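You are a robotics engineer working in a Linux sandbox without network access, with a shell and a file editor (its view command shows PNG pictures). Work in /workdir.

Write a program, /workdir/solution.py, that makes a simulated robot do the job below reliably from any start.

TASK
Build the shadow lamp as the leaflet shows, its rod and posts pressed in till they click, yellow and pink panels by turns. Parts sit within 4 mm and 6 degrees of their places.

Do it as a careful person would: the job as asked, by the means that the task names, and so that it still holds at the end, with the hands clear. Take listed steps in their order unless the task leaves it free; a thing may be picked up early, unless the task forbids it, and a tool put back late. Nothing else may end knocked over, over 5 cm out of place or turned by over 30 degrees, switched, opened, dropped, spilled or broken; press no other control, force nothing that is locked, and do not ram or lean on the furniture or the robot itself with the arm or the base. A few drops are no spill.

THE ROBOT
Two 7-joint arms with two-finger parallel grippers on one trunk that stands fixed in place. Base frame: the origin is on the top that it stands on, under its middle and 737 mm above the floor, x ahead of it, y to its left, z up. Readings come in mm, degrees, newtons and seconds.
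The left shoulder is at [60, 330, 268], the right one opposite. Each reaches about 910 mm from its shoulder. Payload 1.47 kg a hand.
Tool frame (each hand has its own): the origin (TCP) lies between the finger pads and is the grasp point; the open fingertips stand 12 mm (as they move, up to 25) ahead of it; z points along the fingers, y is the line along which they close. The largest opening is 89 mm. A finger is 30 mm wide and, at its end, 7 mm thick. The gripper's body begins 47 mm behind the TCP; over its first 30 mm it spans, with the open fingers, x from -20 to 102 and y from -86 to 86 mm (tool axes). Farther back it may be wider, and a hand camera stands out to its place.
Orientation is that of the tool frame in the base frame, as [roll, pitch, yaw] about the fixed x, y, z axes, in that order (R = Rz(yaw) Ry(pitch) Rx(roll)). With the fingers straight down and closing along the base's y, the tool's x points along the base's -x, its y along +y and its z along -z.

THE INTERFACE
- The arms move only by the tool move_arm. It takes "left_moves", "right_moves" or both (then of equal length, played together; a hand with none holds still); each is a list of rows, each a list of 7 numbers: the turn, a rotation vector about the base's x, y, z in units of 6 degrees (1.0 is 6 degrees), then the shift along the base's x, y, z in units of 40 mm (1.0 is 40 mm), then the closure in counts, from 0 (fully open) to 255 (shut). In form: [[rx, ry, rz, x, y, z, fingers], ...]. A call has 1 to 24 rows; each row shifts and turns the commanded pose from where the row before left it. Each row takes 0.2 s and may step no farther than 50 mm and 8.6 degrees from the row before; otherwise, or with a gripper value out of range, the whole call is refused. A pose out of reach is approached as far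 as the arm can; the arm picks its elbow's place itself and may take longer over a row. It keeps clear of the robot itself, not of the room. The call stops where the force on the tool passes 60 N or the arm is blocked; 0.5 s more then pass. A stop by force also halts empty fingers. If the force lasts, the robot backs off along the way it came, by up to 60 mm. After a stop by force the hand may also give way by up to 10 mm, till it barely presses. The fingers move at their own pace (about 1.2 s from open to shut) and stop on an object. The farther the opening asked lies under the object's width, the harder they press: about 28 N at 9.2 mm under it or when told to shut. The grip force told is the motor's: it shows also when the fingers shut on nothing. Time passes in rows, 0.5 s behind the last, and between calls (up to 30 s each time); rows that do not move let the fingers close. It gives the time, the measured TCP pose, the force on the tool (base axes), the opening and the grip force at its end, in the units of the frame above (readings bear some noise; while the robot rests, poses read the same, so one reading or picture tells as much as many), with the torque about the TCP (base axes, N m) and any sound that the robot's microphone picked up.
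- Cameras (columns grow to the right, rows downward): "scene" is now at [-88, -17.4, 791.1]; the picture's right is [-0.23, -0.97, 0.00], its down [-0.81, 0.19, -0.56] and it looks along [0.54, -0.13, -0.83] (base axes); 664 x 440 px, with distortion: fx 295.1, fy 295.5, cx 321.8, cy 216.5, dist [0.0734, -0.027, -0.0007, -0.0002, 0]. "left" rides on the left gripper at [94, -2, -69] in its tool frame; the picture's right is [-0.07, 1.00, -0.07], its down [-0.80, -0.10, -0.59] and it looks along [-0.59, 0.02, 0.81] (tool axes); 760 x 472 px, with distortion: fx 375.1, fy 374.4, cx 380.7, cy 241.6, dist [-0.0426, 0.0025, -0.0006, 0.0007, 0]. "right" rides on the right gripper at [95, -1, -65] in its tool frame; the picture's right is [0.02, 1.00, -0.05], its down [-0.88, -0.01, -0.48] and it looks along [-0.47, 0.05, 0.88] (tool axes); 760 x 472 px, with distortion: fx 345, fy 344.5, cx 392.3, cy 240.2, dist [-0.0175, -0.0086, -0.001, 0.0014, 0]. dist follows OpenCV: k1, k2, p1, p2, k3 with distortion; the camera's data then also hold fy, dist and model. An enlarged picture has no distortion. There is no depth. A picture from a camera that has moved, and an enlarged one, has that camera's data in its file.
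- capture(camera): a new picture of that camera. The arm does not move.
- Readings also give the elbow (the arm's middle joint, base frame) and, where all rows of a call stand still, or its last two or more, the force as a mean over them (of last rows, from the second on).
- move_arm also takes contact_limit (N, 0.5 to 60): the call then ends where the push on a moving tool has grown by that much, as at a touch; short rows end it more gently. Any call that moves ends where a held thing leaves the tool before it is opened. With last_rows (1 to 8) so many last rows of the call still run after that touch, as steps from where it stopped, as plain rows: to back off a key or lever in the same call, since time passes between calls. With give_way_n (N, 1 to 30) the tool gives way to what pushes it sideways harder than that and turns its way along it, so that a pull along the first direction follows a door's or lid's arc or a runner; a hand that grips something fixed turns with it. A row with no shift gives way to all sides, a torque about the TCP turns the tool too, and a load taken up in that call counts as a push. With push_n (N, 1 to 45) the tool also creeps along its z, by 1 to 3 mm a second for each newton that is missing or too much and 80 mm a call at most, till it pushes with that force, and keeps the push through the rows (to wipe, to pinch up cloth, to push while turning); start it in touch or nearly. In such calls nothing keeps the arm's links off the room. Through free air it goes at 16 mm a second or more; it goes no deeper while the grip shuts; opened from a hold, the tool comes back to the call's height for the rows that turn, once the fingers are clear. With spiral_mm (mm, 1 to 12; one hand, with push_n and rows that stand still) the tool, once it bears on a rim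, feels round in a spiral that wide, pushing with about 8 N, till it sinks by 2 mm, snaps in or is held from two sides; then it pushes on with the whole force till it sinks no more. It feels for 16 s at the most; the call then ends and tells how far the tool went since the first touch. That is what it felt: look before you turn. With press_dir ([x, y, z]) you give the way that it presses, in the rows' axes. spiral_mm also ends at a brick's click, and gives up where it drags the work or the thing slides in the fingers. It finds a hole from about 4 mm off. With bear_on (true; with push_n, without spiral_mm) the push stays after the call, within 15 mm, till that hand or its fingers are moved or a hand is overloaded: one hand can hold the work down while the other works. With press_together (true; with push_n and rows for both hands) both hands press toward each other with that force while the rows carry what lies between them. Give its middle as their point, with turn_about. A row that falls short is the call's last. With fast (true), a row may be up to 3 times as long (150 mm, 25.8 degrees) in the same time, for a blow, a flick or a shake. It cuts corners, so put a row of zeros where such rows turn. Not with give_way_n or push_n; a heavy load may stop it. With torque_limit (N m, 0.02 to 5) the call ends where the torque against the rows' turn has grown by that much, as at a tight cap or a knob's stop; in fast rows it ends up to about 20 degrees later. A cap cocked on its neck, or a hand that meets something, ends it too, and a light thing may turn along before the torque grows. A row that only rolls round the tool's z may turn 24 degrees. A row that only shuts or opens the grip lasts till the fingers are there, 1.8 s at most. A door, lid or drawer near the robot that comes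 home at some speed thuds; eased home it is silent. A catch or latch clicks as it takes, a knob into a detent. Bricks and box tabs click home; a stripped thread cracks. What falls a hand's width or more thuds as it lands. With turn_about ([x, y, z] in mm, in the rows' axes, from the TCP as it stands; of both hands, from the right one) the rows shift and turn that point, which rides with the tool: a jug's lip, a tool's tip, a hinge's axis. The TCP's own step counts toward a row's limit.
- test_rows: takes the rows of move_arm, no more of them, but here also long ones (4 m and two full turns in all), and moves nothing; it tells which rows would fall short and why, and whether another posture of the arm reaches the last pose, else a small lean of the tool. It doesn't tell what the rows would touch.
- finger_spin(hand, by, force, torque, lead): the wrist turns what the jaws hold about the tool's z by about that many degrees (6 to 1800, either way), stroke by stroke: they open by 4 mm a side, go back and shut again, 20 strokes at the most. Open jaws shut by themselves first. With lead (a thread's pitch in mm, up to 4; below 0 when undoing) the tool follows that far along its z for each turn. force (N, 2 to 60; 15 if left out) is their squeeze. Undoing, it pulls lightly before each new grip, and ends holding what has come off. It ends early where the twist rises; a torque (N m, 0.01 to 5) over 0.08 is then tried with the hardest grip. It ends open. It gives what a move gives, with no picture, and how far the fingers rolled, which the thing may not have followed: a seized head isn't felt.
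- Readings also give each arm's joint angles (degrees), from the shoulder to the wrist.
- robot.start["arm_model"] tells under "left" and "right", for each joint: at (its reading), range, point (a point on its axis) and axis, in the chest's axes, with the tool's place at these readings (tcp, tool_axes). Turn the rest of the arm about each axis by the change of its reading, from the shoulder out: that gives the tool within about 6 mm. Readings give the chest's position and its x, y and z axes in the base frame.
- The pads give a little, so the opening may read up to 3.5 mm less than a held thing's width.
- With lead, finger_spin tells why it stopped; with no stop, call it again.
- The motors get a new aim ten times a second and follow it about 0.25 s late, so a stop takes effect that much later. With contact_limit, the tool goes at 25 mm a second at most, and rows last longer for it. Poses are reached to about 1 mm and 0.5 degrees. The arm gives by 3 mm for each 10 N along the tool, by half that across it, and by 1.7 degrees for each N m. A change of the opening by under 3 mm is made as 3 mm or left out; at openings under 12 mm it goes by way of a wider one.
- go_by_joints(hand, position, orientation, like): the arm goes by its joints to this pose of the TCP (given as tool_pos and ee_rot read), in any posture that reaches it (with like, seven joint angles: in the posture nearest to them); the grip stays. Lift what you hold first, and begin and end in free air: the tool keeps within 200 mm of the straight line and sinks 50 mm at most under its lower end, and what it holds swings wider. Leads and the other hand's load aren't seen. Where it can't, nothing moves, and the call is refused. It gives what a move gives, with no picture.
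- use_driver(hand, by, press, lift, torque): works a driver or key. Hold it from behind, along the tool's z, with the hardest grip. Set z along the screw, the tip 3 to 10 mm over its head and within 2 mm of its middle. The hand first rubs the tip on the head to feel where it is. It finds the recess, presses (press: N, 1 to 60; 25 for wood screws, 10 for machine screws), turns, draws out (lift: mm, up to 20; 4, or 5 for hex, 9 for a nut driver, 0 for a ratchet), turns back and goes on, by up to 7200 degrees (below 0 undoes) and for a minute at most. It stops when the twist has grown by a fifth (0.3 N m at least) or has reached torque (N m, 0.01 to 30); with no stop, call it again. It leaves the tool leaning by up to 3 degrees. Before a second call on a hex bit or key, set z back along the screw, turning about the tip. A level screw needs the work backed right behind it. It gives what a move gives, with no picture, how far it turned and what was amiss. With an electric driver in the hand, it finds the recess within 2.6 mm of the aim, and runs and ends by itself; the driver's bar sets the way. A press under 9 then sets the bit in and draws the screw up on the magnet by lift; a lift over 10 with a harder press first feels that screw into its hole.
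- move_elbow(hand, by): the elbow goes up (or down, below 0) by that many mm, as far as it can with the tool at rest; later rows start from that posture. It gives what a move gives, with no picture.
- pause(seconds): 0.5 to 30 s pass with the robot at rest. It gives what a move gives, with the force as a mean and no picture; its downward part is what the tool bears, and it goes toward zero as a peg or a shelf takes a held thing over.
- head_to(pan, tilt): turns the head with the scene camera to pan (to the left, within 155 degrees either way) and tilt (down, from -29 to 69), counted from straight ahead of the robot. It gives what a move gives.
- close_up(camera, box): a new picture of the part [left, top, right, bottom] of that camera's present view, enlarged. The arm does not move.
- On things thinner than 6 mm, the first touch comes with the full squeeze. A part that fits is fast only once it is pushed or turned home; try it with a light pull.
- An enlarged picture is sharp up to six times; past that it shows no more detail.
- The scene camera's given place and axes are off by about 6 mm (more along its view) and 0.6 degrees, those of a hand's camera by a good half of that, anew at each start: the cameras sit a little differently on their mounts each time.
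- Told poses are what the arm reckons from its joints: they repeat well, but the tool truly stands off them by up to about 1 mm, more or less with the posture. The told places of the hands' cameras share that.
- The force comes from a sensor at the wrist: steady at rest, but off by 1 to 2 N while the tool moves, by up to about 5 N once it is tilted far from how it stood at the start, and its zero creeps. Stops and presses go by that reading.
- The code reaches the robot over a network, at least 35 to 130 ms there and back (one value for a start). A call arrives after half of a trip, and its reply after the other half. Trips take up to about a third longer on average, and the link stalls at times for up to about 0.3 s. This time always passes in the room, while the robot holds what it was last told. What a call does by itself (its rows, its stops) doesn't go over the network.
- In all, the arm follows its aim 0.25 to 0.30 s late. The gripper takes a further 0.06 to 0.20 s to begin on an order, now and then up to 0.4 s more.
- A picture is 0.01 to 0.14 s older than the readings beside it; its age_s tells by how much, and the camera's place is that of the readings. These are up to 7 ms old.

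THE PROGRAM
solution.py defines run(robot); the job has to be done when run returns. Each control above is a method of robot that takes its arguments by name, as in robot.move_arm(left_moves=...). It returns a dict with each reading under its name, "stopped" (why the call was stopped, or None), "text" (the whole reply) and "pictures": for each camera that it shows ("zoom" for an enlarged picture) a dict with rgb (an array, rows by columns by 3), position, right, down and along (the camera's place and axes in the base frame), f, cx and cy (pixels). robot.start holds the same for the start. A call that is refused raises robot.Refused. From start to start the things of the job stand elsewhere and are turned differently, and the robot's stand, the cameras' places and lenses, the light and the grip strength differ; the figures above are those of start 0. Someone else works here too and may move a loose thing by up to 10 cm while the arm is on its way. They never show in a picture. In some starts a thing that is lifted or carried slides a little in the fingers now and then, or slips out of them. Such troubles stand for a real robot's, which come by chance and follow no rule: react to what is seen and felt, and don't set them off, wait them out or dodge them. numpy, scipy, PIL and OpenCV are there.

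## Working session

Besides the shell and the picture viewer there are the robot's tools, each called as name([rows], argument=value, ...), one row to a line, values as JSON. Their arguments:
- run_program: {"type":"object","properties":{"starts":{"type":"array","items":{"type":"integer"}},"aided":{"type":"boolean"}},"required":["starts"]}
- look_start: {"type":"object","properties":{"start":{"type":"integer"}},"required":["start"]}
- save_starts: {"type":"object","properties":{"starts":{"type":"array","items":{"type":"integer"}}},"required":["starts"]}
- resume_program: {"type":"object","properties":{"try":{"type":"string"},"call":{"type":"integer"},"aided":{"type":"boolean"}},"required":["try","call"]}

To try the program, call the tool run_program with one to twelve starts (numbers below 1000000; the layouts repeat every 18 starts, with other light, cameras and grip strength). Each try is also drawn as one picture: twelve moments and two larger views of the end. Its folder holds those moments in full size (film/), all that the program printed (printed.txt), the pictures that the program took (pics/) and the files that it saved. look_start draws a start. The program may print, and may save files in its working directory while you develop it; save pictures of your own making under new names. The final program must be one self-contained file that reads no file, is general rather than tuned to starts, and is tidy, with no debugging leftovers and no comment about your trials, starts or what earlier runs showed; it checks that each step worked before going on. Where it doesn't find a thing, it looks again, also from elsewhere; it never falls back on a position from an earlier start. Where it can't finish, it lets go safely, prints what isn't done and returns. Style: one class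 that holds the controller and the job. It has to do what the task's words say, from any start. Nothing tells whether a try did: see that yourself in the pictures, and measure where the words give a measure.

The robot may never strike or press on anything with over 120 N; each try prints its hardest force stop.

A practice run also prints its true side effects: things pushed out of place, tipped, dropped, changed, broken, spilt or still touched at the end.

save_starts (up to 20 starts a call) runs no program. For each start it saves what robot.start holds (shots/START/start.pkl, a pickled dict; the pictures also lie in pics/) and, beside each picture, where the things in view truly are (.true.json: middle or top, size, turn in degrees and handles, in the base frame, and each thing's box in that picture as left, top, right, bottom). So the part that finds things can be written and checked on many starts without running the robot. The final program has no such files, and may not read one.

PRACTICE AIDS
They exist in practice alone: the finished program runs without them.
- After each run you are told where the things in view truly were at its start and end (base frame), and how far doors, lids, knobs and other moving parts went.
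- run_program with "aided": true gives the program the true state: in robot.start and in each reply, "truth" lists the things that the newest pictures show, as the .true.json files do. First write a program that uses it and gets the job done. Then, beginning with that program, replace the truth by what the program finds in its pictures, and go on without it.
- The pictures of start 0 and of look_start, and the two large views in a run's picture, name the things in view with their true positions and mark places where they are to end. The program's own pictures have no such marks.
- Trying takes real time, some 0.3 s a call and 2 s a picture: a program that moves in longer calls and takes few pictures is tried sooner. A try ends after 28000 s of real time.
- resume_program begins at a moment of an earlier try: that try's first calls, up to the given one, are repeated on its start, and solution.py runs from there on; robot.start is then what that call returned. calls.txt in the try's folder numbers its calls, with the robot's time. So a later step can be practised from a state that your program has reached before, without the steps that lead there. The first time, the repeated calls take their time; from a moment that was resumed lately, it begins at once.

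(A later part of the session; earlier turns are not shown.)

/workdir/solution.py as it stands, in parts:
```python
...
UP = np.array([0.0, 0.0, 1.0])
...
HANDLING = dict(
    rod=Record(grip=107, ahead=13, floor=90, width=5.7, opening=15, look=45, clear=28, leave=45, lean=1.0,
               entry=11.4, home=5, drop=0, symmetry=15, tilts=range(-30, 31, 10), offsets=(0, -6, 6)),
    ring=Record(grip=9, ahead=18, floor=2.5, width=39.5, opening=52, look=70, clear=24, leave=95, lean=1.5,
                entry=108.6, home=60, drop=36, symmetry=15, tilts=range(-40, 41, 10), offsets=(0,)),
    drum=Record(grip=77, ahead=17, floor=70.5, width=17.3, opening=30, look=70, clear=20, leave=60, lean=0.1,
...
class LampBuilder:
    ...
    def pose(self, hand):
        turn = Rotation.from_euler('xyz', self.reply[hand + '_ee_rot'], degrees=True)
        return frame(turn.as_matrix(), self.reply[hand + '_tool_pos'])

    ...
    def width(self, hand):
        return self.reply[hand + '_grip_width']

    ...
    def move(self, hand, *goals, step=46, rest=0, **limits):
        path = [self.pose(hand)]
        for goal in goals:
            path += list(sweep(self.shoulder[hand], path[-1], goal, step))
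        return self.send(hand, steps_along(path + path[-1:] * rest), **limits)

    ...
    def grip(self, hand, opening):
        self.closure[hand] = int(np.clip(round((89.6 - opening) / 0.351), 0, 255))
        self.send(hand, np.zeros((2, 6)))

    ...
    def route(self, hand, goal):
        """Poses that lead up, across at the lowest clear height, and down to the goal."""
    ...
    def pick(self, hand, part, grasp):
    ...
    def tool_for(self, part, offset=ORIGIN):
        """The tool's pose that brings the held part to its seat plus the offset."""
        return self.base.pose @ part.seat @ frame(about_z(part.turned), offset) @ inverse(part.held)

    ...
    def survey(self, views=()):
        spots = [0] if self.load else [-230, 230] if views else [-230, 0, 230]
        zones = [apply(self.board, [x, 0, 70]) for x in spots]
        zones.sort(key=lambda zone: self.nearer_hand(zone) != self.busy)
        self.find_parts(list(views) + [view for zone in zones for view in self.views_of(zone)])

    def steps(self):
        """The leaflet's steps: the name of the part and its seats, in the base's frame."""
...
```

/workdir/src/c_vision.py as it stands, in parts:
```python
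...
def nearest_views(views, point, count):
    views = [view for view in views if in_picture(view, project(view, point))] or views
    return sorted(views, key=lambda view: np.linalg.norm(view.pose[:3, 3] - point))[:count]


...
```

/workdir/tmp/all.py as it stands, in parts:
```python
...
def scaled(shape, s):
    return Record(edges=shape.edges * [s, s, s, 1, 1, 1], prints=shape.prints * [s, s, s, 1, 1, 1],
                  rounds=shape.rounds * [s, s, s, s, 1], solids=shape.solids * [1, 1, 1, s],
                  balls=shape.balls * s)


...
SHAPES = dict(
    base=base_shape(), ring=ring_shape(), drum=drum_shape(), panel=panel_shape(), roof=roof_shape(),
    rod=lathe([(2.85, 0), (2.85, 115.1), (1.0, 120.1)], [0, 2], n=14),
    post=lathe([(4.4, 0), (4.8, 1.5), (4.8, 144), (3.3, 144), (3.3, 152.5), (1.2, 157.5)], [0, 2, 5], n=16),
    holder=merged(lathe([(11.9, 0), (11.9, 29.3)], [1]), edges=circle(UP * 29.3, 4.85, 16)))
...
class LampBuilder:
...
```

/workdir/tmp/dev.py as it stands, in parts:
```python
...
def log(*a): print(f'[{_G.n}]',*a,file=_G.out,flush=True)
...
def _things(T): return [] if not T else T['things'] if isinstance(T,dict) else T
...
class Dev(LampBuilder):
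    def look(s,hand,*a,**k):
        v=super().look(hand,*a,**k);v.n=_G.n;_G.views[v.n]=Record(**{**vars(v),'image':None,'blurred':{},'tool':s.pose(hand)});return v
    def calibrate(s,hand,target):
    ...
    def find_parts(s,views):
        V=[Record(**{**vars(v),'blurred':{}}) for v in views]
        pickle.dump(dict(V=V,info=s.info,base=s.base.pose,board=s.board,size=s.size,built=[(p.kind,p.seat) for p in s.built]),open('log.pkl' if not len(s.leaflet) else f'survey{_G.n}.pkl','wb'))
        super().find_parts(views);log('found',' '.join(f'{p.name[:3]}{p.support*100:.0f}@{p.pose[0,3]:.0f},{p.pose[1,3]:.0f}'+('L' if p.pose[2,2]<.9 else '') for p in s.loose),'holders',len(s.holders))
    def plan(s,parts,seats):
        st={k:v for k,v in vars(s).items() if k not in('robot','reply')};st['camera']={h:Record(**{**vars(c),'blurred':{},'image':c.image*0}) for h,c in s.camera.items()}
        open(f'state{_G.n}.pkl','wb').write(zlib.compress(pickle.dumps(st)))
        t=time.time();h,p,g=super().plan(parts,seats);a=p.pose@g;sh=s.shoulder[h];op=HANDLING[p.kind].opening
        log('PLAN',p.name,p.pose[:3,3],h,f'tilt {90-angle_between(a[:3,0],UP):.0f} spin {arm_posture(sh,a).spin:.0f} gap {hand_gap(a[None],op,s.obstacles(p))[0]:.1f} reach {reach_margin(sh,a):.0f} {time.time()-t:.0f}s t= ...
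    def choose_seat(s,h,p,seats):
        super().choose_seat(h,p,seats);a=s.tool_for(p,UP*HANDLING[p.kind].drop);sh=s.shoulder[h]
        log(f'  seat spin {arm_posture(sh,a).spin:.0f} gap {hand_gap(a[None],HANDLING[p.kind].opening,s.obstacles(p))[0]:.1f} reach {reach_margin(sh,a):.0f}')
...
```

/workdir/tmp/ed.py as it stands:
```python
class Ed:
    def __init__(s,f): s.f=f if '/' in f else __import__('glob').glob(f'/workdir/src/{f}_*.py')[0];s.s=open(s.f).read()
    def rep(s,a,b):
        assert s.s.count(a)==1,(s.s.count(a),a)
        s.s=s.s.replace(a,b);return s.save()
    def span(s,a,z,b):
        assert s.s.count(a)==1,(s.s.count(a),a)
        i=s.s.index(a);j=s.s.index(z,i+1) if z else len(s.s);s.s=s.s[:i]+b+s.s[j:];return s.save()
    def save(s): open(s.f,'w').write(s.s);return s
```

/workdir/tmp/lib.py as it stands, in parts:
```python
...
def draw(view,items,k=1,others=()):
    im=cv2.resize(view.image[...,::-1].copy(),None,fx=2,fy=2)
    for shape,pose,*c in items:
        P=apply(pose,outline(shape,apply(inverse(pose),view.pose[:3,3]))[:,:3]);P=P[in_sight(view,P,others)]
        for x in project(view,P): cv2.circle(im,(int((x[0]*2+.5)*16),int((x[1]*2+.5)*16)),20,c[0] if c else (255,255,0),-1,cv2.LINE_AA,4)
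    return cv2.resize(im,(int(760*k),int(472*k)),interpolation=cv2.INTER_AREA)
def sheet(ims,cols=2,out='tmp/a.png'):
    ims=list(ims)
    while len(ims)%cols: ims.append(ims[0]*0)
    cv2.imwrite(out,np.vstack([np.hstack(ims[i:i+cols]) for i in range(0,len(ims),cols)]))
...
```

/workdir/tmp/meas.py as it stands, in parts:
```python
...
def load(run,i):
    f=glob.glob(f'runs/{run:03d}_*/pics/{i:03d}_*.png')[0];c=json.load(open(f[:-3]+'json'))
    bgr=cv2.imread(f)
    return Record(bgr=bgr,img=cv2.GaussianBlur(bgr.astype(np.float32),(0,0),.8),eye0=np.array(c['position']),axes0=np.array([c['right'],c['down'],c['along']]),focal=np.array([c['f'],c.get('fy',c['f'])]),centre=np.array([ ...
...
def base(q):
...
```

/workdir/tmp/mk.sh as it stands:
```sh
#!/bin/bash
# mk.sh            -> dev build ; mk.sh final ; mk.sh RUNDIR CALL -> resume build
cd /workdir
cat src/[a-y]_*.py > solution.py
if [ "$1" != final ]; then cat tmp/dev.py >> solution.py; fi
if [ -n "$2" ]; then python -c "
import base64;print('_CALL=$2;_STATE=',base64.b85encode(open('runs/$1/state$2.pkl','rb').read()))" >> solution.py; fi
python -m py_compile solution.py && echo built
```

run_program(starts=[0,4], aided=true)

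```text
start 0: the program ran to its end; ended at 374 s after 299 calls; force stops 0; side effects: sl panel4 is still touched; picture: runs/016_start0/film.png
truly, at the start (base frame, mm): white light ring middle [448.0, -225.0, 14.0], turned 96.0 degrees; shadow drum middle [547.0, -206.0, 46.0], turned 70.0 degrees; yellow lamp panel middle [672.0, -26.0, 71.0], turned -172.0 degrees; pink lamp panel middle [673.0, 36.0, 71.0], turned 180.0 degrees; yellow lamp panel middle [786.0, -111.0, 71.0], turned -165.0 degrees; pink lamp panel middle [763.0, 39.0, 71.0], turned -175.0 degrees; yellow lamp panel middle [688.0, -115.0, 71.0], turned 1.0 degrees; pink lamp panel middle [776.0, -32.0, 71.0], turned 7.0 degrees; lamp roof middle [238.0, -66.0, 31.0], turned 112.0 degrees; brass pivot rod middle [373.0, -126.0, 63.0], turned 97.0 degrees; bamboo post middle [193.0, -246.0, 81.0], turned 77.0 degrees; bamboo post middle [270.0, -229.0, 81.0], turned 36.0 degrees; bamboo post middle [317.0, -240.0, 81.0], turned 126.0 degrees; bamboo post middle [183.0, -186.0, 81.0], turned 152.0 degrees; bamboo post middle [284.0, -177.0, 81.0], turned 93.0 degrees; bamboo post middle [314.0, -179.0, 81.0], turned -37.0 degrees
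truly, at the end (base frame, mm): white light ring middle [448.0, -225.0, 14.0], turned 96.0 degrees; shadow drum middle [547.0, -206.0, 46.0], turned 70.0 degrees; yellow lamp panel middle [672.0, -26.0, 71.0], turned -172.0 degrees; pink lamp panel middle [673.0, 36.0, 71.0], turned 180.0 degrees; yellow lamp panel middle [786.0, -111.0, 71.0], turned -165.0 degrees; pink lamp panel middle [763.0, 39.0, 71.0], turned -175.0 degrees; yellow lamp panel middle [298.0, -441.0, 340.0], turned -25.0 degrees; pink lamp panel middle [776.0, -32.0, 71.0], turned 7.0 degrees; lamp roof middle [238.0, -66.0, 31.0], turned 112.0 degrees; brass pivot rod middle [373.0, -126.0, 63.0], turned 97.0 degrees; bamboo post middle [193.0, -246.0, 81.0], turned 77.0 degrees; bamboo post middle [270.0, -229.0, 81.0], turned 36.0 degrees; bamboo post middle [318.0, -240.0, 81.0], turned 126.0 degrees; bamboo post middle [183.0, -186.0, 81.0], turned 152.0 degrees; bamboo post middle [284.0, -177.0, 81.0], turned 93.0 degrees; bamboo post middle [314.0, -179.0, 81.0], turned -37.0 degrees
built 0 fails 0 real 608

start 4: the program ran to its end; ended at 367 s after 309 calls; force stops 0; side effects: sl panel4 is still touched; picture: runs/016_start4/film.png
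truly, at the start (base frame, mm): white light ring middle [664.0, 375.0, 14.0], turned 127.0 degrees; shadow drum middle [640.0, 172.0, 45.0], turned -16.0 degrees; yellow lamp panel middle [377.0, 378.0, 70.0], turned -89.0 degrees; pink lamp panel middle [482.0, 386.0, 70.0], turned -101.0 degrees; yellow lamp panel middle [518.0, 467.0, 70.0], turned 96.0 degrees; pink lamp panel middle [602.0, 366.0, 70.0], turned 78.0 degrees; yellow lamp panel middle [388.0, 482.0, 70.0], turned -92.0 degrees; pink lamp panel middle [612.0, 439.0, 70.0], turned -88.0 degrees; lamp roof middle [422.0, -62.0, 31.0], turned -28.0 degrees; brass pivot rod middle [498.0, 43.0, 62.0], turned 11.0 degrees; bamboo post middle [607.0, -100.0, 80.0], turned 91.0 degrees; bamboo post middle [575.0, -57.0, 80.0], turned 24.0 degrees; bamboo post middle [581.0, -10.0, 80.0], turned 58.0 degrees; bamboo post middle [519.0, -129.0, 80.0], turned -86.0 degrees; bamboo post middle [543.0, -40.0, 80.0], turned 130.0 degrees; bamboo post middle [539.0, -13.0, 80.0], turned -159.0 degrees
truly, at the end (base frame, mm): white light ring middle [664.0, 375.0, 14.0], turned 127.0 degrees; shadow drum middle [640.0, 172.0, 45.0], turned -16.0 degrees; yellow lamp panel middle [377.0, 378.0, 70.0], turned -89.0 degrees; pink lamp panel middle [482.0, 386.0, 70.0], turned -101.0 degrees; yellow lamp panel middle [518.0, 467.0, 70.0], turned 96.0 degrees; pink lamp panel middle [602.0, 366.0, 70.0], turned 78.0 degrees; yellow lamp panel middle [302.0, 444.0, 339.0], turned -155.0 degrees; pink lamp panel middle [613.0, 439.0, 70.0], turned -88.0 degrees; lamp roof middle [422.0, -63.0, 31.0], turned -28.0 degrees; brass pivot rod middle [498.0, 43.0, 62.0], turned 11.0 degrees; bamboo post middle [607.0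, -100.0, 80.0], turned 91.0 degrees; bamboo post middle [575.0, -57.0, 80.0], turned 24.0 degrees; bamboo post middle [581.0, -10.0, 80.0], turned 58.0 degrees; bamboo post middle [519.0, -129.0, 80.0], turned -86.0 degrees; bamboo post middle [543.0, -40.0, 80.0], turned 130.0 degrees; bamboo post middle [539.0, -13.0, 80.0], turned -159.0 degrees
built 0 fails 0 real 631
```

```bash
cd /workdir && for d in runs/016_*; do echo "== $d"; grep -E "FAIL|SLID|TRY|REFUSED|  ev .*(stopped|thud)" $d/log.txt | cut -c1-110; done
```

```text
== runs/016_start0
[106] TRY 0 0 0 yaw -0.16 height -0.9 calls 1 [-0.5  0.2  2.2]
[116] TRY 0.5 0 0 yaw 0.33 height -0.3 calls 1 [-0.5 -0.3  2.7]
[128] TRY -0.5 0 0 yaw -0.39 height -0.5 calls 1 [-0.5  0.2  2.6]
[140] TRY 1 0 0 yaw 1.03 height -0.8 calls 1 [ 0.2 -0.3  1.9]
[150] TRY -1 0 0 yaw -1.24 height -0.5 calls 3 [-0.5 -0.1  2.6]
[166] TRY 1.5 0 0 yaw 1.43 height -0.4 calls 5 [-0.2 -0.2  0.8]
[178] TRY -1.5 0 0 yaw -1.27 height -0.7 calls 3 [-0.7 -0.1  1.6]
[190] TRY 0.7 0 1 yaw 0.50 height -1.1 calls 1 [-0.8 -0.3  2.2]
[200] TRY -0.7 0 -1 yaw -0.62 height -1.0 calls 3 [-0.5 -0.4  1.4]
[212] TRY 0 0 1.5 yaw -0.07 height -0.8 calls 1 [ 0.  -0.2 -0.1]
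[226] TRY 0 0 -1.5 yaw 0.06 height -0.7 calls 3 [-0.5 -0.1  1.3]
[242] TRY 0 1 0 yaw -0.09 height 9.9 calls 9 [0.  0.3 0.4]
[256] TRY 0 -1 0 yaw 0.04 height -1.4 calls 3 [-0.1  0.3  0.4]
[276] TRY 0 2 0 yaw 0.07 height 9.8 calls 9 [ 0.  -0.1  0.1]
[290]   SLID panel [-2.2  0.9 -1.5] tilt 2
[296] TRY 0 -2 0 yaw -0.06 height 7.0 calls 9 [-0.2 -0.1 -0.1]
== runs/016_start4
[99] TRY 0 0 0 yaw -0.41 height -0.7 calls 1 [-0.8 -0.5  2.6]
[111] TRY 0.5 0 0 yaw 0.43 height -0.4 calls 1 [ 0.  -0.2  1.6]
[125] TRY -0.5 0 0 yaw -0.61 height -0.5 calls 3 [ 0.2 -0.3  0.6]
[141] TRY 1 0 0 yaw 1.24 height -0.6 calls 5 [-0.4  0.   0.8]
[155] TRY -1 0 0 yaw -1.02 height -0.7 calls 3 [-1.  -0.5  2.9]
[171] TRY 1.5 0 0 yaw 1.34 height -0.3 calls 5 [-0.9 -0.4  2.4]
[185] TRY -1.5 0 0 yaw -1.69 height -0.8 calls 3 [ 0.1 -0.5  0.8]
[197] TRY 0.7 0 1 yaw 0.87 height -1.0 calls 3 [-0.6 -0.4  3. ]
[211] TRY -0.7 0 -1 yaw -0.82 height -0.9 calls 3 [-0.1 -0.3  0.7]
[223] TRY 0 0 1.5 yaw 0.29 height -1.2 calls 1 [-0.3 -0.8  2.5]
[239] TRY 0 0 -1.5 yaw 0.06 height -1.2 calls 5 [-0.9  0.   2.7]
[255] TRY 0 1 0 yaw -0.22 height 9.5 calls 9 [-0.3 -0.7  0.1]
[267] TRY 0 -1 0 yaw 0.11 height -1.2 calls 1 [-0.1 -0.3  1. ]
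[287] TRY 0 2 0 yaw -0.39 height 9.7 calls 9 [-0.5 -0.4  0.7]
[306]   SLID panel [-2.5 -0.  -2. ] tilt 4
[306] TRY 0 -2 0 yaw -0.04 height 7.2 calls 9 [0.2 0.  0.6]
```

```bash
cd /workdir && python - <<'E'
exec(open('tmp/ed.py').read())
e=Ed('tmp/dev.py')
e.rep("v.n=_G.n;","v.n=_G.n;v.truth=_things(_G.truth);")
e.rep("built=[(p.kind,p.seat) for p in s.built])","built=[(p.kind,p.seat) for p in s.built],leaflet=s.leaflet)")
E
tmp/mk.sh && cat >> solution.py <<'E'


def _assemble(s):
    R=np.random.default_rng(int(abs(s.base.pose[0,3])*100));S=dict(s.steps())
    for names in (['rod','post','post','yellow panel','pink panel'],['ring','drum','roof','post','yellow panel']):
        for name in names:
            try:
                s.pick(*s.plan([p for p in s.loose if p.name==name],S[name]));h=s.busy;p=s.load;s.choose_seat(h,p,S[name])
                r=s.route(h,s.tool_for(p,UP*(HANDLING[p.kind].entry+22+R.choice([0,120])*(p.kind in('post','panel')))))
                s.move(h,*r[:R.integers(1,len(r))]);s.grip(h,s.width(h)+8);s.load=None;s.robot.pause(seconds=3);log('DROP',name,s.pose(h)[:3,3])
            except Exception as e:
                log('EXC',repr(e));s.load=None;s.grip(s.busy,30)
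        s.survey()
Dev.assemble=_assemble
E
```

```text
built
```

run_program(starts=[5,8,9,11], aided=true)

```text
start 5: the program ran to its end; ended at 471 s after 296 calls; force stops 0; side effects: sl panel2 on the floor; sl lamp is still touched; sl post5 was dropped, not set down; picture: runs/017_start5/film.png
truly, at the start (base frame, mm): white light ring middle [568.0, 3.0, 18.0], turned 18.0 degrees; shadow drum middle [601.0, 228.0, 50.0], turned 81.0 degrees; yellow lamp panel middle [428.0, 350.0, 76.0], turned -95.0 degrees; pink lamp panel middle [583.0, 331.0, 76.0], turned 74.0 degrees; yellow lamp panel middle [514.0, 338.0, 76.0], turned 73.0 degrees; pink lamp panel middle [496.0, 450.0, 76.0], turned 81.0 degrees; yellow lamp panel middle [410.0, 477.0, 76.0], turned 67.0 degrees; pink lamp panel middle [635.0, 432.0, 76.0], turned -88.0 degrees; lamp roof middle [411.0, -144.0, 36.0], turned 51.0 degrees; brass pivot rod middle [509.0, 43.0, 68.0], turned 20.0 degrees; bamboo post middle [599.0, -144.0, 86.0], turned -26.0 degrees; bamboo post middle [603.0, -79.0, 86.0], turned -94.0 degrees; bamboo post middle [597.0, -58.0, 86.0], turned -135.0 degrees; bamboo post middle [519.0, -132.0, 86.0], turned 114.0 degrees; bamboo post middle [540.0, -105.0, 86.0], turned 108.0 degrees; bamboo post middle [542.0, -30.0, 86.0], turned 92.0 degrees
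truly, at the end (base frame, mm): white light ring middle [300.0, 444.0, 374.0], turned 98.0 degrees; shadow drum middle [614.0, 213.0, 50.0], turned 75.0 degrees; yellow lamp panel middle [428.0, 348.0, 76.0], turned -95.0 degrees; pink lamp panel middle [678.0, 313.0, 10.0], turned 82.0 degrees; yellow lamp panel middle [884.0, 246.0, -707.0], turned 85.0 degrees; pink lamp panel middle [440.0, 454.0, 26.0], turned 81.0 degrees; yellow lamp panel middle [279.0, 507.0, -2.0], turned 84.0 degrees; pink lamp panel middle [635.0, 430.0, 76.0], turned -88.0 degrees; lamp roof middle [408.0, -152.0, 36.0], turned 52.0 degrees; brass pivot rod middle [473.0, 159.0, 80.0], turned 11.0 degrees; bamboo post middle [501.0, -121.0, 18.0], turned -70.0 degrees; bamboo post middle [604.0, -81.0, 86.0], turned -94.0 degrees; bamboo post middle [599.0, -59.0, 86.0], turned -135.0 degrees; bamboo post middle [521.0, -134.0, 86.0], turned 114.0 degrees; bamboo post middle [552.0, -195.0, 12.0], turned -171.0 degrees; bamboo post middle [542.0, -37.0, 86.0], turned 99.0 degrees
built 0 fails 5 real 539

start 8: the program ran to its end; ended at 532 s after 308 calls; force stops 0; side effects: sl panel3 was dropped, not set down; picture: runs/017_start8/film.png
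truly, at the start (base frame, mm): white light ring middle [510.0, -91.0, 23.0], turned 103.0 degrees; shadow drum middle [576.0, 54.0, 56.0], turned 99.0 degrees; yellow lamp panel middle [461.0, 295.0, 82.0], turned -145.0 degrees; pink lamp panel middle [555.0, 211.0, 82.0], turned -132.0 degrees; yellow lamp panel middle [545.0, 326.0, 82.0], turned 50.0 degrees; pink lamp panel middle [643.0, 133.0, 82.0], turned 33.0 degrees; yellow lamp panel middle [671.0, 218.0, 82.0], turned -144.0 degrees; pink lamp panel middle [644.0, 265.0, 82.0], turned -131.0 degrees; lamp roof middle [237.0, -117.0, 41.0], turned -18.0 degrees; brass pivot rod middle [342.0, -75.0, 74.0], turned -19.0 degrees; bamboo post middle [334.0, -267.0, 93.0], turned -69.0 degrees; bamboo post middle [335.0, -207.0, 93.0], turned -27.0 degrees; bamboo post middle [397.0, -143.0, 93.0], turned 143.0 degrees; bamboo post middle [277.0, -211.0, 93.0], turned 82.0 degrees; bamboo post middle [299.0, -187.0, 93.0], turned -1.0 degrees; bamboo post middle [343.0, -115.0, 93.0], turned -19.0 degrees
truly, at the end (base frame, mm): white light ring middle [431.0, 45.0, 35.0], turned 100.0 degrees; shadow drum middle [593.0, 68.0, 55.0], turned 89.0 degrees; yellow lamp panel middle [461.0, 225.0, 14.0], turned -124.0 degrees; pink lamp panel middle [555.0, 211.0, 82.0], turned -132.0 degrees; yellow lamp panel middle [545.0, 327.0, 82.0], turned 50.0 degrees; pink lamp panel middle [719.0, 159.0, 14.0], turned -55.0 degrees; yellow lamp panel middle [671.0, 218.0, 82.0], turned -144.0 degrees; pink lamp panel middle [644.0, 265.0, 82.0], turned -131.0 degrees; lamp roof middle [236.0, -117.0, 41.0], turned -18.0 degrees; brass pivot rod middle [289.0, 18.0, 21.0], turned 92.0 degrees; bamboo post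 middle [334.0, -267.0, 93.0], turned -69.0 degrees; bamboo post middle [335.0, -207.0, 93.0], turned -27.0 degrees; bamboo post middle [448.0, -197.0, 15.0], turned 19.0 degrees; bamboo post middle [277.0, -211.0, 93.0], turned 82.0 degrees; bamboo post middle [299.0, -187.0, 93.0], turned -1.0 degrees; bamboo post middle [342.0, -115.0, 93.0], turned -9.0 degrees
built 0 fails 0 real 531

start 9: the program ran to its end; ended at 507 s after 305 calls; force stops 0; side effects: sl panel2 was dropped, not set down; picture: runs/017_start9/film.png
truly, at the start (base frame, mm): white light ring middle [440.0, -177.0, 21.0], turned 112.0 degrees; shadow drum middle [547.0, 1.0, 55.0], turned 11.0 degrees; yellow lamp panel middle [475.0, 234.0, 81.0], turned -127.0 degrees; pink lamp panel middle [545.0, 147.0, 81.0], turned -113.0 degrees; yellow lamp panel middle [676.0, 185.0, 81.0], turned 49.0 degrees; pink lamp panel middle [522.0, 340.0, 81.0], turned -141.0 degrees; yellow lamp panel middle [610.0, 137.0, 81.0], turned -135.0 degrees; pink lamp panel middle [598.0, 269.0, 81.0], turned 45.0 degrees; lamp roof middle [196.0, -146.0, 39.0], turned -120.0 degrees; brass pivot rod middle [335.0, -127.0, 72.0], turned -15.0 degrees; bamboo post middle [305.0, -311.0, 92.0], turned -41.0 degrees; bamboo post middle [368.0, -259.0, 92.0], turned -134.0 degrees; bamboo post middle [385.0, -230.0, 92.0], turned 80.0 degrees; bamboo post middle [273.0, -250.0, 92.0], turned 65.0 degrees; bamboo post middle [325.0, -210.0, 92.0], turned -145.0 degrees; bamboo post middle [320.0, -172.0, 92.0], turned 63.0 degrees
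truly, at the end (base frame, mm): white light ring middle [434.0, -163.0, 21.0], turned 123.0 degrees; shadow drum middle [463.0, 23.0, 80.0], turned 0.0 degrees; yellow lamp panel middle [500.0, 102.0, 12.0], turned -152.0 degrees; pink lamp panel middle [550.0, 145.0, 81.0], turned -112.0 degrees; yellow lamp panel middle [611.0, 163.0, 81.0], turned 35.0 degrees; pink lamp panel middle [340.0, 136.0, 12.0], turned -60.0 degrees; yellow lamp panel middle [615.0, 136.0, 81.0], turned -135.0 degrees; pink lamp panel middle [602.0, 268.0, 81.0], turned 46.0 degrees; lamp roof middle [205.0, -152.0, 39.0], turned -119.0 degrees; brass pivot rod middle [406.0, 32.0, 86.0], turned 21.0 degrees; bamboo post middle [316.0, -316.0, 92.0], turned -40.0 degrees; bamboo post middle [379.0, -264.0, 92.0], turned -133.0 degrees; bamboo post middle [395.0, -234.0, 92.0], turned 80.0 degrees; bamboo post middle [401.0, -183.0, 15.0], turned -130.0 degrees; bamboo post middle [368.0, -168.0, 15.0], turned 50.0 degrees; bamboo post middle [311.0, -60.0, 15.0], turned 55.0 degrees
built 0 fails 1 real 528

start 11: the program ran to its end; ended at 524 s after 305 calls; force stops 0; side effects: sl panel4 was dropped, not set down; picture: runs/017_start11/film.png
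truly, at the start (base frame, mm): white light ring middle [674.0, 345.0, 16.0], turned -81.0 degrees; shadow drum middle [648.0, 115.0, 48.0], turned 148.0 degrees; yellow lamp panel middle [450.0, 457.0, 74.0], turned 95.0 degrees; pink lamp panel middle [497.0, 359.0, 74.0], turned -106.0 degrees; yellow lamp panel middle [604.0, 455.0, 74.0], turned -110.0 degrees; pink lamp panel middle [399.0, 376.0, 74.0], turned 98.0 degrees; yellow lamp panel middle [544.0, 447.0, 74.0], turned -91.0 degrees; pink lamp panel middle [596.0, 346.0, 74.0], turned -83.0 degrees; lamp roof middle [397.0, -152.0, 33.0], turned 106.0 degrees; brass pivot rod middle [514.0, 21.0, 66.0], turned 160.0 degrees; bamboo post middle [602.0, -179.0, 84.0], turned -112.0 degrees; bamboo post middle [605.0, -117.0, 84.0], turned 137.0 degrees; bamboo post middle [593.0, -33.0, 84.0], turned 7.0 degrees; bamboo post middle [523.0, -149.0, 84.0], turned 18.0 degrees; bamboo post middle [557.0, -67.0, 84.0], turned -125.0 degrees; bamboo post middle [539.0, -42.0, 84.0], turned 31.0 degrees
truly, at the end (base frame, mm): white light ring middle [674.0, 345.0, 16.0], turned -80.0 degrees; shadow drum middle [497.0, 173.0, 60.0], turned 153.0 degrees; yellow lamp panel middle [450.0, 457.0, 74.0], turned 95.0 degrees; pink lamp panel middle [519.0, 353.0, 27.0], turned -103.0 degrees; yellow lamp panel middle [511.0, 107.0, 85.0], turned -157.0 degrees; pink lamp panel middle [399.0, 376.0, 74.0], turned 98.0 degrees; yellow lamp panel middle [543.0, 447.0, 74.0], turned -91.0 degrees; pink lamp panel middle [647.0, 332.0, 28.0], turned -103.0 degrees; lamp roof middle [397.0, -152.0, 33.0], turned 106.0 degrees; brass pivot rod middle [557.0, -8.0, 21.0], turned -147.0 degrees; bamboo post middle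 [602.0, -179.0, 84.0], turned -112.0 degrees; bamboo post middle [605.0, -117.0, 84.0], turned 156.0 degrees; bamboo post middle [562.0, -100.0, 26.0], turned -17.0 degrees; bamboo post middle [529.0, -80.0, 25.0], turned 151.0 degrees; bamboo post middle [473.0, -58.0, 10.0], turned 97.0 degrees; bamboo post middle [454.0, -6.0, 10.0], turned 68.0 degrees
built 0 fails 1 real 528
```

```bash
cd /workdir && for d in runs/017_*; do echo "== $d" $(ls $d | grep survey); grep -E "FAIL|EXC|REFUSED" $d/log.txt | cut -c1-110; done; python - <<'E'
import cv2,glob,numpy as np
ims=[]
for d in sorted(glob.glob('runs/017_*')):
    i=cv2.imread(d+'/film.png');print(i.shape)
E
```

```text
== runs/017_start11 survey188.pkl survey303.pkl
[106] FAIL it is not where it was
[106] EXC RuntimeError('it is not where it was')
[188] EXC IndexError('list index out of range')
== runs/017_start5 survey195.pkl survey294.pkl
[206] FAIL the fingers met something
[206] EXC RuntimeError('the fingers met something')
[220] FAIL the fingers met something
[220] EXC RuntimeError('the fingers met something')
[232] FAIL the fingers met something
[232] EXC RuntimeError('the fingers met something')
[236] FAIL it is not where it was
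[236] EXC RuntimeError('it is not where it was')
[249] FAIL the fingers missed it
[249] EXC RuntimeError('the fingers missed it')
== runs/017_start8 survey185.pkl survey306.pkl
== runs/017_start9 survey190.pkl survey303.pkl
[228] FAIL it is not where it was
[228] EXC RuntimeError('it is not where it was')
(1000, 1280, 3)
(1000, 1280, 3)
(1000, 1280, 3)
(1000, 1280, 3)
```

```bash
cd /workdir && awk -F'[][]' '$2>=195 && $2<=250' runs/017_start5/log.txt | cut -c1-150; grep -E "DROP|found" runs/017_start5/log.txt | cut -c1-100; echo;  awk -F'[][]' '$2>=190 && $2<=232' runs/017_start9/log.txt | cut -c1-150; python - <<'E'
exec(open('/workdir/tmp/lib.py').read())
for f in sorted(glob.glob('runs/017_*/survey*.pkl')):
    L=pickle.load(open(f,'rb'));T={}
    for v in L['V']:
        for t in v.truth: T[(t['name'],tuple(t['centre']))]=t
    print(f[5:],L['base'][:3,3],[(t['name'].split()[-1],t['centre'],t['tilt']) for t in T.values() if t['tilt']>4 and 'leaf' not in t['name'] or 'base' in t['name']])
print(t)
E
```

```text
[195] found roo65@410,-144 dru68@601,228 rin70@568,3 yel64@515,338 yel64@428,350 pin63@635,431 pin61@583,331 pos55@519,-132 pos49@598,-57 pos51@603,-7
[195] PLAN ring [568.2   2.8   7.1] left tilt 41 spin -67 gap 9.3 reach 70 0s t=305 real=314
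[201]   at [563.7  14.2 107.1] err [-0.   0.  -0.  -0.2  0.2 -0.7] J [  -4   25   36  121   61   14 -100] w 52.0
[202]   fit sight_part ring sup 0.84 n 80 strain 0.9 d [-0.5 -0.6  0.  -0.7 -1.1  0.3] est-true [-0.6 -1.  -0.1] tilt 2.0/0
[206]     pick [562.8  13.   42.1] F [-0.6  1.   1. ] w 52.0 STOP
[206] FAIL the fingers met something
[206] EXC RuntimeError('the fingers met something')
[207] PLAN drum [601.4 228.2   6.5] left tilt -0 spin -12 gap 26.9 reach 117 0s t=336 real=337
[211]   at [601.5 228.3 170.5] err [-0.3  0.1  0.  -0.1  0.4  0.3] J [ 10  18   1 103   0  58 -12] w 39.6
[212]   fit sight_part drum sup 0.82 n 170 strain 3.2 d [-0.  -0.2 -0.  -1.  -0.6 -1.4] est-true [-0.6 -0.3 -3.2] tilt 0.1/0
[220]     pick [600.5 227.8 119.5] F [0.3 0.5 1.2] w 35.6 STOP
[220] FAIL the fingers met something
[220] EXC RuntimeError('the fingers met something')
[221] PLAN roof [ 410.5 -143.8    6.4] left tilt -0 spin -16 gap 34.0 reach 117 0s t=353 real=371
[223]   at [ 410.4 -143.8  152.2] err [ 0.1  0.  -0.2 -0.   0.3  1.2] J [ 37  28  20  94 -11  60  -8] w 35.6
[224]   fit sight_part roof sup 0.66 n 388 strain 1.6 d [-0.   0.1 -0.1 -0.9  0.1  0.7] est-true [-1.4 -0.7 -1.2] tilt 0.0/0
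[232]     pick [ 410.6 -144.7   95.1] F [-1.3  1.2  3.3] w 36.4 STOP
[232] FAIL the fingers met something
[232] EXC RuntimeError('the fingers met something')
[233] PLAN post [540.4 -35.8   6.4] left tilt -1 spin -14 gap 33.3 reach 93 0s t=367 real=399
[235]   at [540.9 -37.6 209.1] err [-0.1  0.1  0.1 -1.  -1.2  1.5] J [ 27  28  14  83  -8  70 -10] w 36.4
[236]   fit sight_part post sup 0.40 n 100 strain 1.5 d [ 0.2  0.   0.  -1.6 -2.6 -0.2] est-true [-3.  -2.7 -1.3] tilt 1.0/5
[236] FAIL it is not where it was
[236] EXC RuntimeError('it is not where it was')
[237] PLAN yellow panel [514.6 337.8   6.7] left tilt 0 spin 72 gap 29.2 reach 116 0s t=372 real=407
[241]   at [480.9 347.9 194.4] err [-0.  -0.  -0.   0.1  0.5  0.3] J [ -5  -7   3 130   0  56  70] w 36.4
[242]   fit sight_part panel sup 0.73 n 143 strain 1.7 d [ 0.1  0.   0.4  0.1 -2.7 -0.2] est-true [-0.4 -1.1 -1.4] tilt 0.1/0
[245]   ev None | thud
[249] FAIL the fingers missed it
[249] EXC RuntimeError('the fingers missed it')
[73] found roo68@411,-144 dru72@602,228 rin70@569,3 yel68@428,350 yel67@409,477 yel65@514,338 pin65@
[90] DROP rod [472.7 161.2 186.5]
[103] DROP post [540.6 -30.1 252.4]
[119] DROP post [559.  -88.4 327.2]
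[135] DROP yellow panel [408.7 475.9 245. ]
[151] DROP pink panel [496.4 449.6 308.9]
[195] found roo65@410,-144 dru68@601,228 rin70@568,3 yel64@515,338 yel64@428,350 pin63@635,431 pin61
[294] found roo64@408,-153 dru66@615,213 yel62@428,347 pin62@635,430 pos53@521,-134 pos47@599,-59 po

[190] found roo65@195,-144 dru70@546,2 rin69@439,-175 pin62@544,148 yel63@609,138 yel63@675,185 pin62@598,270 pos54@318,-170 pos50@367,-258 pos48@384,
[190] PLAN ring [ 438.7 -175.5   10.9] left tilt 1 spin -49 gap 13.8 reach 87 0s t=308 real=321
[194]   at [ 438.6 -175.1  108.2] err [-0.1  0.2 -0.  -0.9 -0.4  0.2] J [ 52  38   1  84   0  57 -49] w 52.0
[195]   fit sight_part ring sup 0.83 n 88 strain 1.0 d [ 0.8  0.3  0.   1.7 -0.3  0.2] est-true [0.4 1.2 0.9] tilt 0.1/0
[205]   ev stopped in row 1 (left hand): the held thing left the tool; the commanded pose is now the measured one | None
[205]     grip [ 442.6 -175.9   44.1] F [0.8 3.2 6.6] w 41.3 STOP
[206]   seat spin -45 gap 40.0 reach 116
[209] DROP ring [ 441.5 -176.4  158.7]
[209] PLAN drum [546.    1.8  10.1] left tilt -0 spin 7 gap 40.0 reach 117 0s t=346 real=365
[213]   at [546.2   1.6 176.8] err [ 0.  -0.1 -0.   0.6  0.1  0.1] J [35 25 -1 92  0 63  7] w 30.1
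[214]   fit sight_part drum sup 0.83 n 168 strain 4.0 d [-0.2 -0.2  0.   6.9 -1.3 -1. ] est-true [-1.1  1.5 -2.7] tilt 0.1/0
[222]   seat spin 0 gap 40.0 reach 117
[225] DROP drum [458.9  19.2 206.6]
[225] PLAN roof [ 194.7 -143.8   10.2] left tilt -0 spin 14 gap 40.0 reach 117 0s t=370 real=389
[227]   at [ 194.8 -143.9  157.7] err [ 0.4  0.1 -0.3  0.7 -0.2 -0.4] J [ 54  10  21 118  -5  53  18] w 33.6
[228]   fit sight_part roof sup 0.27 n 388 strain 2.8 d [0.  0.1 1.1 3.1 4.7 0.6] est-true [-7.1 12.8  0.7] tilt 0.1/0
[228] FAIL it is not where it was
[228] EXC RuntimeError('it is not where it was')
[229] PLAN post [ 318.5 -170.4   10.6] left tilt -0 spin 6 gap 39.6 reach 117 0s t=380 real=394
[231]   at [ 318.7 -170.5  218.3] err [-0.   0.1  0.3 -0.5 -0.8  0.1] J [48 19 17 95 -6 67  9] w 18.9
[232]   fit sight_part post sup 0.52 n 91 strain 4.3 d [-0.2 -0.1 -0.   9.9 -3.8  0.2] est-true [-0.7  3.   0.4] tilt 0.2/0
017_start11/survey188.pkl [485.01 166.32   6.25] [('panel', [519.0, 353.0, 27.0], 87), ('panel', [647.0, 332.0, 28.0], 88), ('rod', [558.0, -8.0, 21.0], 77), ('post', [562.0, -100.0, 26.0], 79), ('post', [529.0, -80.0, 25.0], 79), ('post', [473.0, -58.0, 10.0], 90), ('post', [454.0, -6.0, 10.0], 90)]
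017_start11/survey303.pkl [485.22 166.37   6.02] [('panel', [519.0, 353.0, 27.0], 87), ('panel', [647.0, 332.0, 28.0], 88), ('rod', [557.0, -8.0, 21.0], 77), ('post', [562.0, -100.0, 26.0], 79), ('post', [529.0, -80.0, 25.0], 79), ('post', [473.0, -58.0, 10.0], 90), ('post', [454.0, -6.0, 10.0], 90)]
017_start5/survey195.pkl [472.48 161.46   7.03] [('panel', [440.0, 456.0, 26.0], 76), ('panel', [279.0, 507.0, -2.0], 90), ('post', [502.0, -116.0, 18.0], 86), ('post', [551.0, -194.0, 12.0], 90), ('post', [541.0, -35.0, 86.0], 5)]
017_start5/survey294.pkl [472.56 161.26   7.18] [('ring', [553.0, 147.0, 362.0], 33), ('panel', [678.0, 313.0, 10.0], 90), ('panel', [884.0, 246.0, -707.0], 90), ('panel', [440.0, 454.0, 26.0], 76), ('panel', [279.0, 507.0, -2.0], 90), ('post', [501.0, -121.0, 18.0], 86), ('post', [552.0, -195.0, 12.0], 90), ('post', [542.0, -37.0, 86.0], 5), ('ring', [451.0, 114.0, 363.0], 34), ('ring', [474.0, 218.0, 363.0], 33), ('ring', [511.0, 101.0, 363.0], 33), ('ring', [586.0, 391.0, 363.0], 33), ('ring', [491.0, 438.0, 362.0], 33), ('ring', [497.0, 332.0, 363.0], 33), ('ring', [552.0, 442.0, 363.0], 33), ('ring', [300.0, 443.0, 374.0], 37), ('ring', [300.0, 444.0, 374.0], 37)]
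017_start8/survey185.pkl [415.18  70.42  12.2 ] [('panel', [461.0, 225.0, 14.0], 90), ('panel', [719.0, 159.0, 14.0], 90), ('rod', [289.0, 18.0, 21.0], 96), ('post', [448.0, -197.0, 15.0], 98)]
017_start8/survey306.pkl [415.14  70.72  12.43] [('drum', [593.0, 68.0, 55.0], 90), ('panel', [461.0, 225.0, 14.0], 90), ('panel', [719.0, 159.0, 14.0], 90), ('rod', [289.0, 18.0, 21.0], 96), ('post', [448.0, -197.0, 15.0], 98)]
017_start9/survey190.pkl [396.25  32.13  10.4 ] [('panel', [495.0, 104.0, 12.0], 90), ('panel', [335.0, 141.0, 12.0], 90), ('post', [395.0, -174.0, 15.0], 90), ('post', [358.0, -164.0, 15.0], 90)]
017_start9/survey303.pkl [396.07  31.97  11.06] [('panel', [500.0, 102.0, 12.0], 90), ('panel', [340.0, 136.0, 12.0], 90), ('rod', [406.0, 32.0, 86.0], 5), ('post', [401.0, -183.0, 15.0], 90), ('post', [368.0, -168.0, 15.0], 90), ('post', [311.0, -60.0, 15.0], 90)]
{'name': 'bamboo post', 'centre': [311.0, -60.0, 15.0], 'size': [10.0, 10.0, 163.0], 'yaw': 55.0, 'tilt': 90, 'foot_top_z': [8.0, 22.0]}
```

```bash
cd /workdir && cat >> tmp/lib.py <<'E'
def scene(f):
    L=pickle.load(open(f,'rb'));st=int(f.split('_start')[1].split('/')[0]);b=LampBuilder(Record(start=pickle.load(open(f'shots/{st%18}/start.pkl','rb'))))
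    b.size=L['size'];b.board=L['board'];b.shapes={k:scaled(s,b.size) for k,s in SHAPES.items()};b.base=Record(kind='base',shape=b.shapes['base'],pose=L['base'])
    b.built=[Record(kind=k,name=k,seat=s,shape=b.shapes[k],pose=L['base']@s) for k,s in L.get('built',[])]
    T={}
    for v in L['V']:
        for t in getattr(v,'truth',[]): T[(t['name'],tuple(t['centre']))]=t
    return b,L['V'],list(T.values())
E
python - <<'E'
exec(open('/workdir/tmp/lib.py').read())
b,V,T=scene('runs/017_start11/survey188.pkl');print(len(V))
b2,V2,T=scene('runs/014_start2/survey488.pkl')
b3,V3,T=scene('runs/017_start9/survey303.pkl')
sheet([draw(nearest_views(V,np.array([530,-60,20]),1)[0],[]),draw(nearest_views(V,np.array([580,340,20]),1)[0],[]),draw(nearest_views(V2,np.array([790,-100,20]),1)[0],[]),draw(nearest_views(V3,np.array([370,-160,20]),1)[0],[])])
print(cv2.__version__,hasattr(cv2,'createLineSegmentDetector'))
E
```

```text
12
4.12.0 True
```

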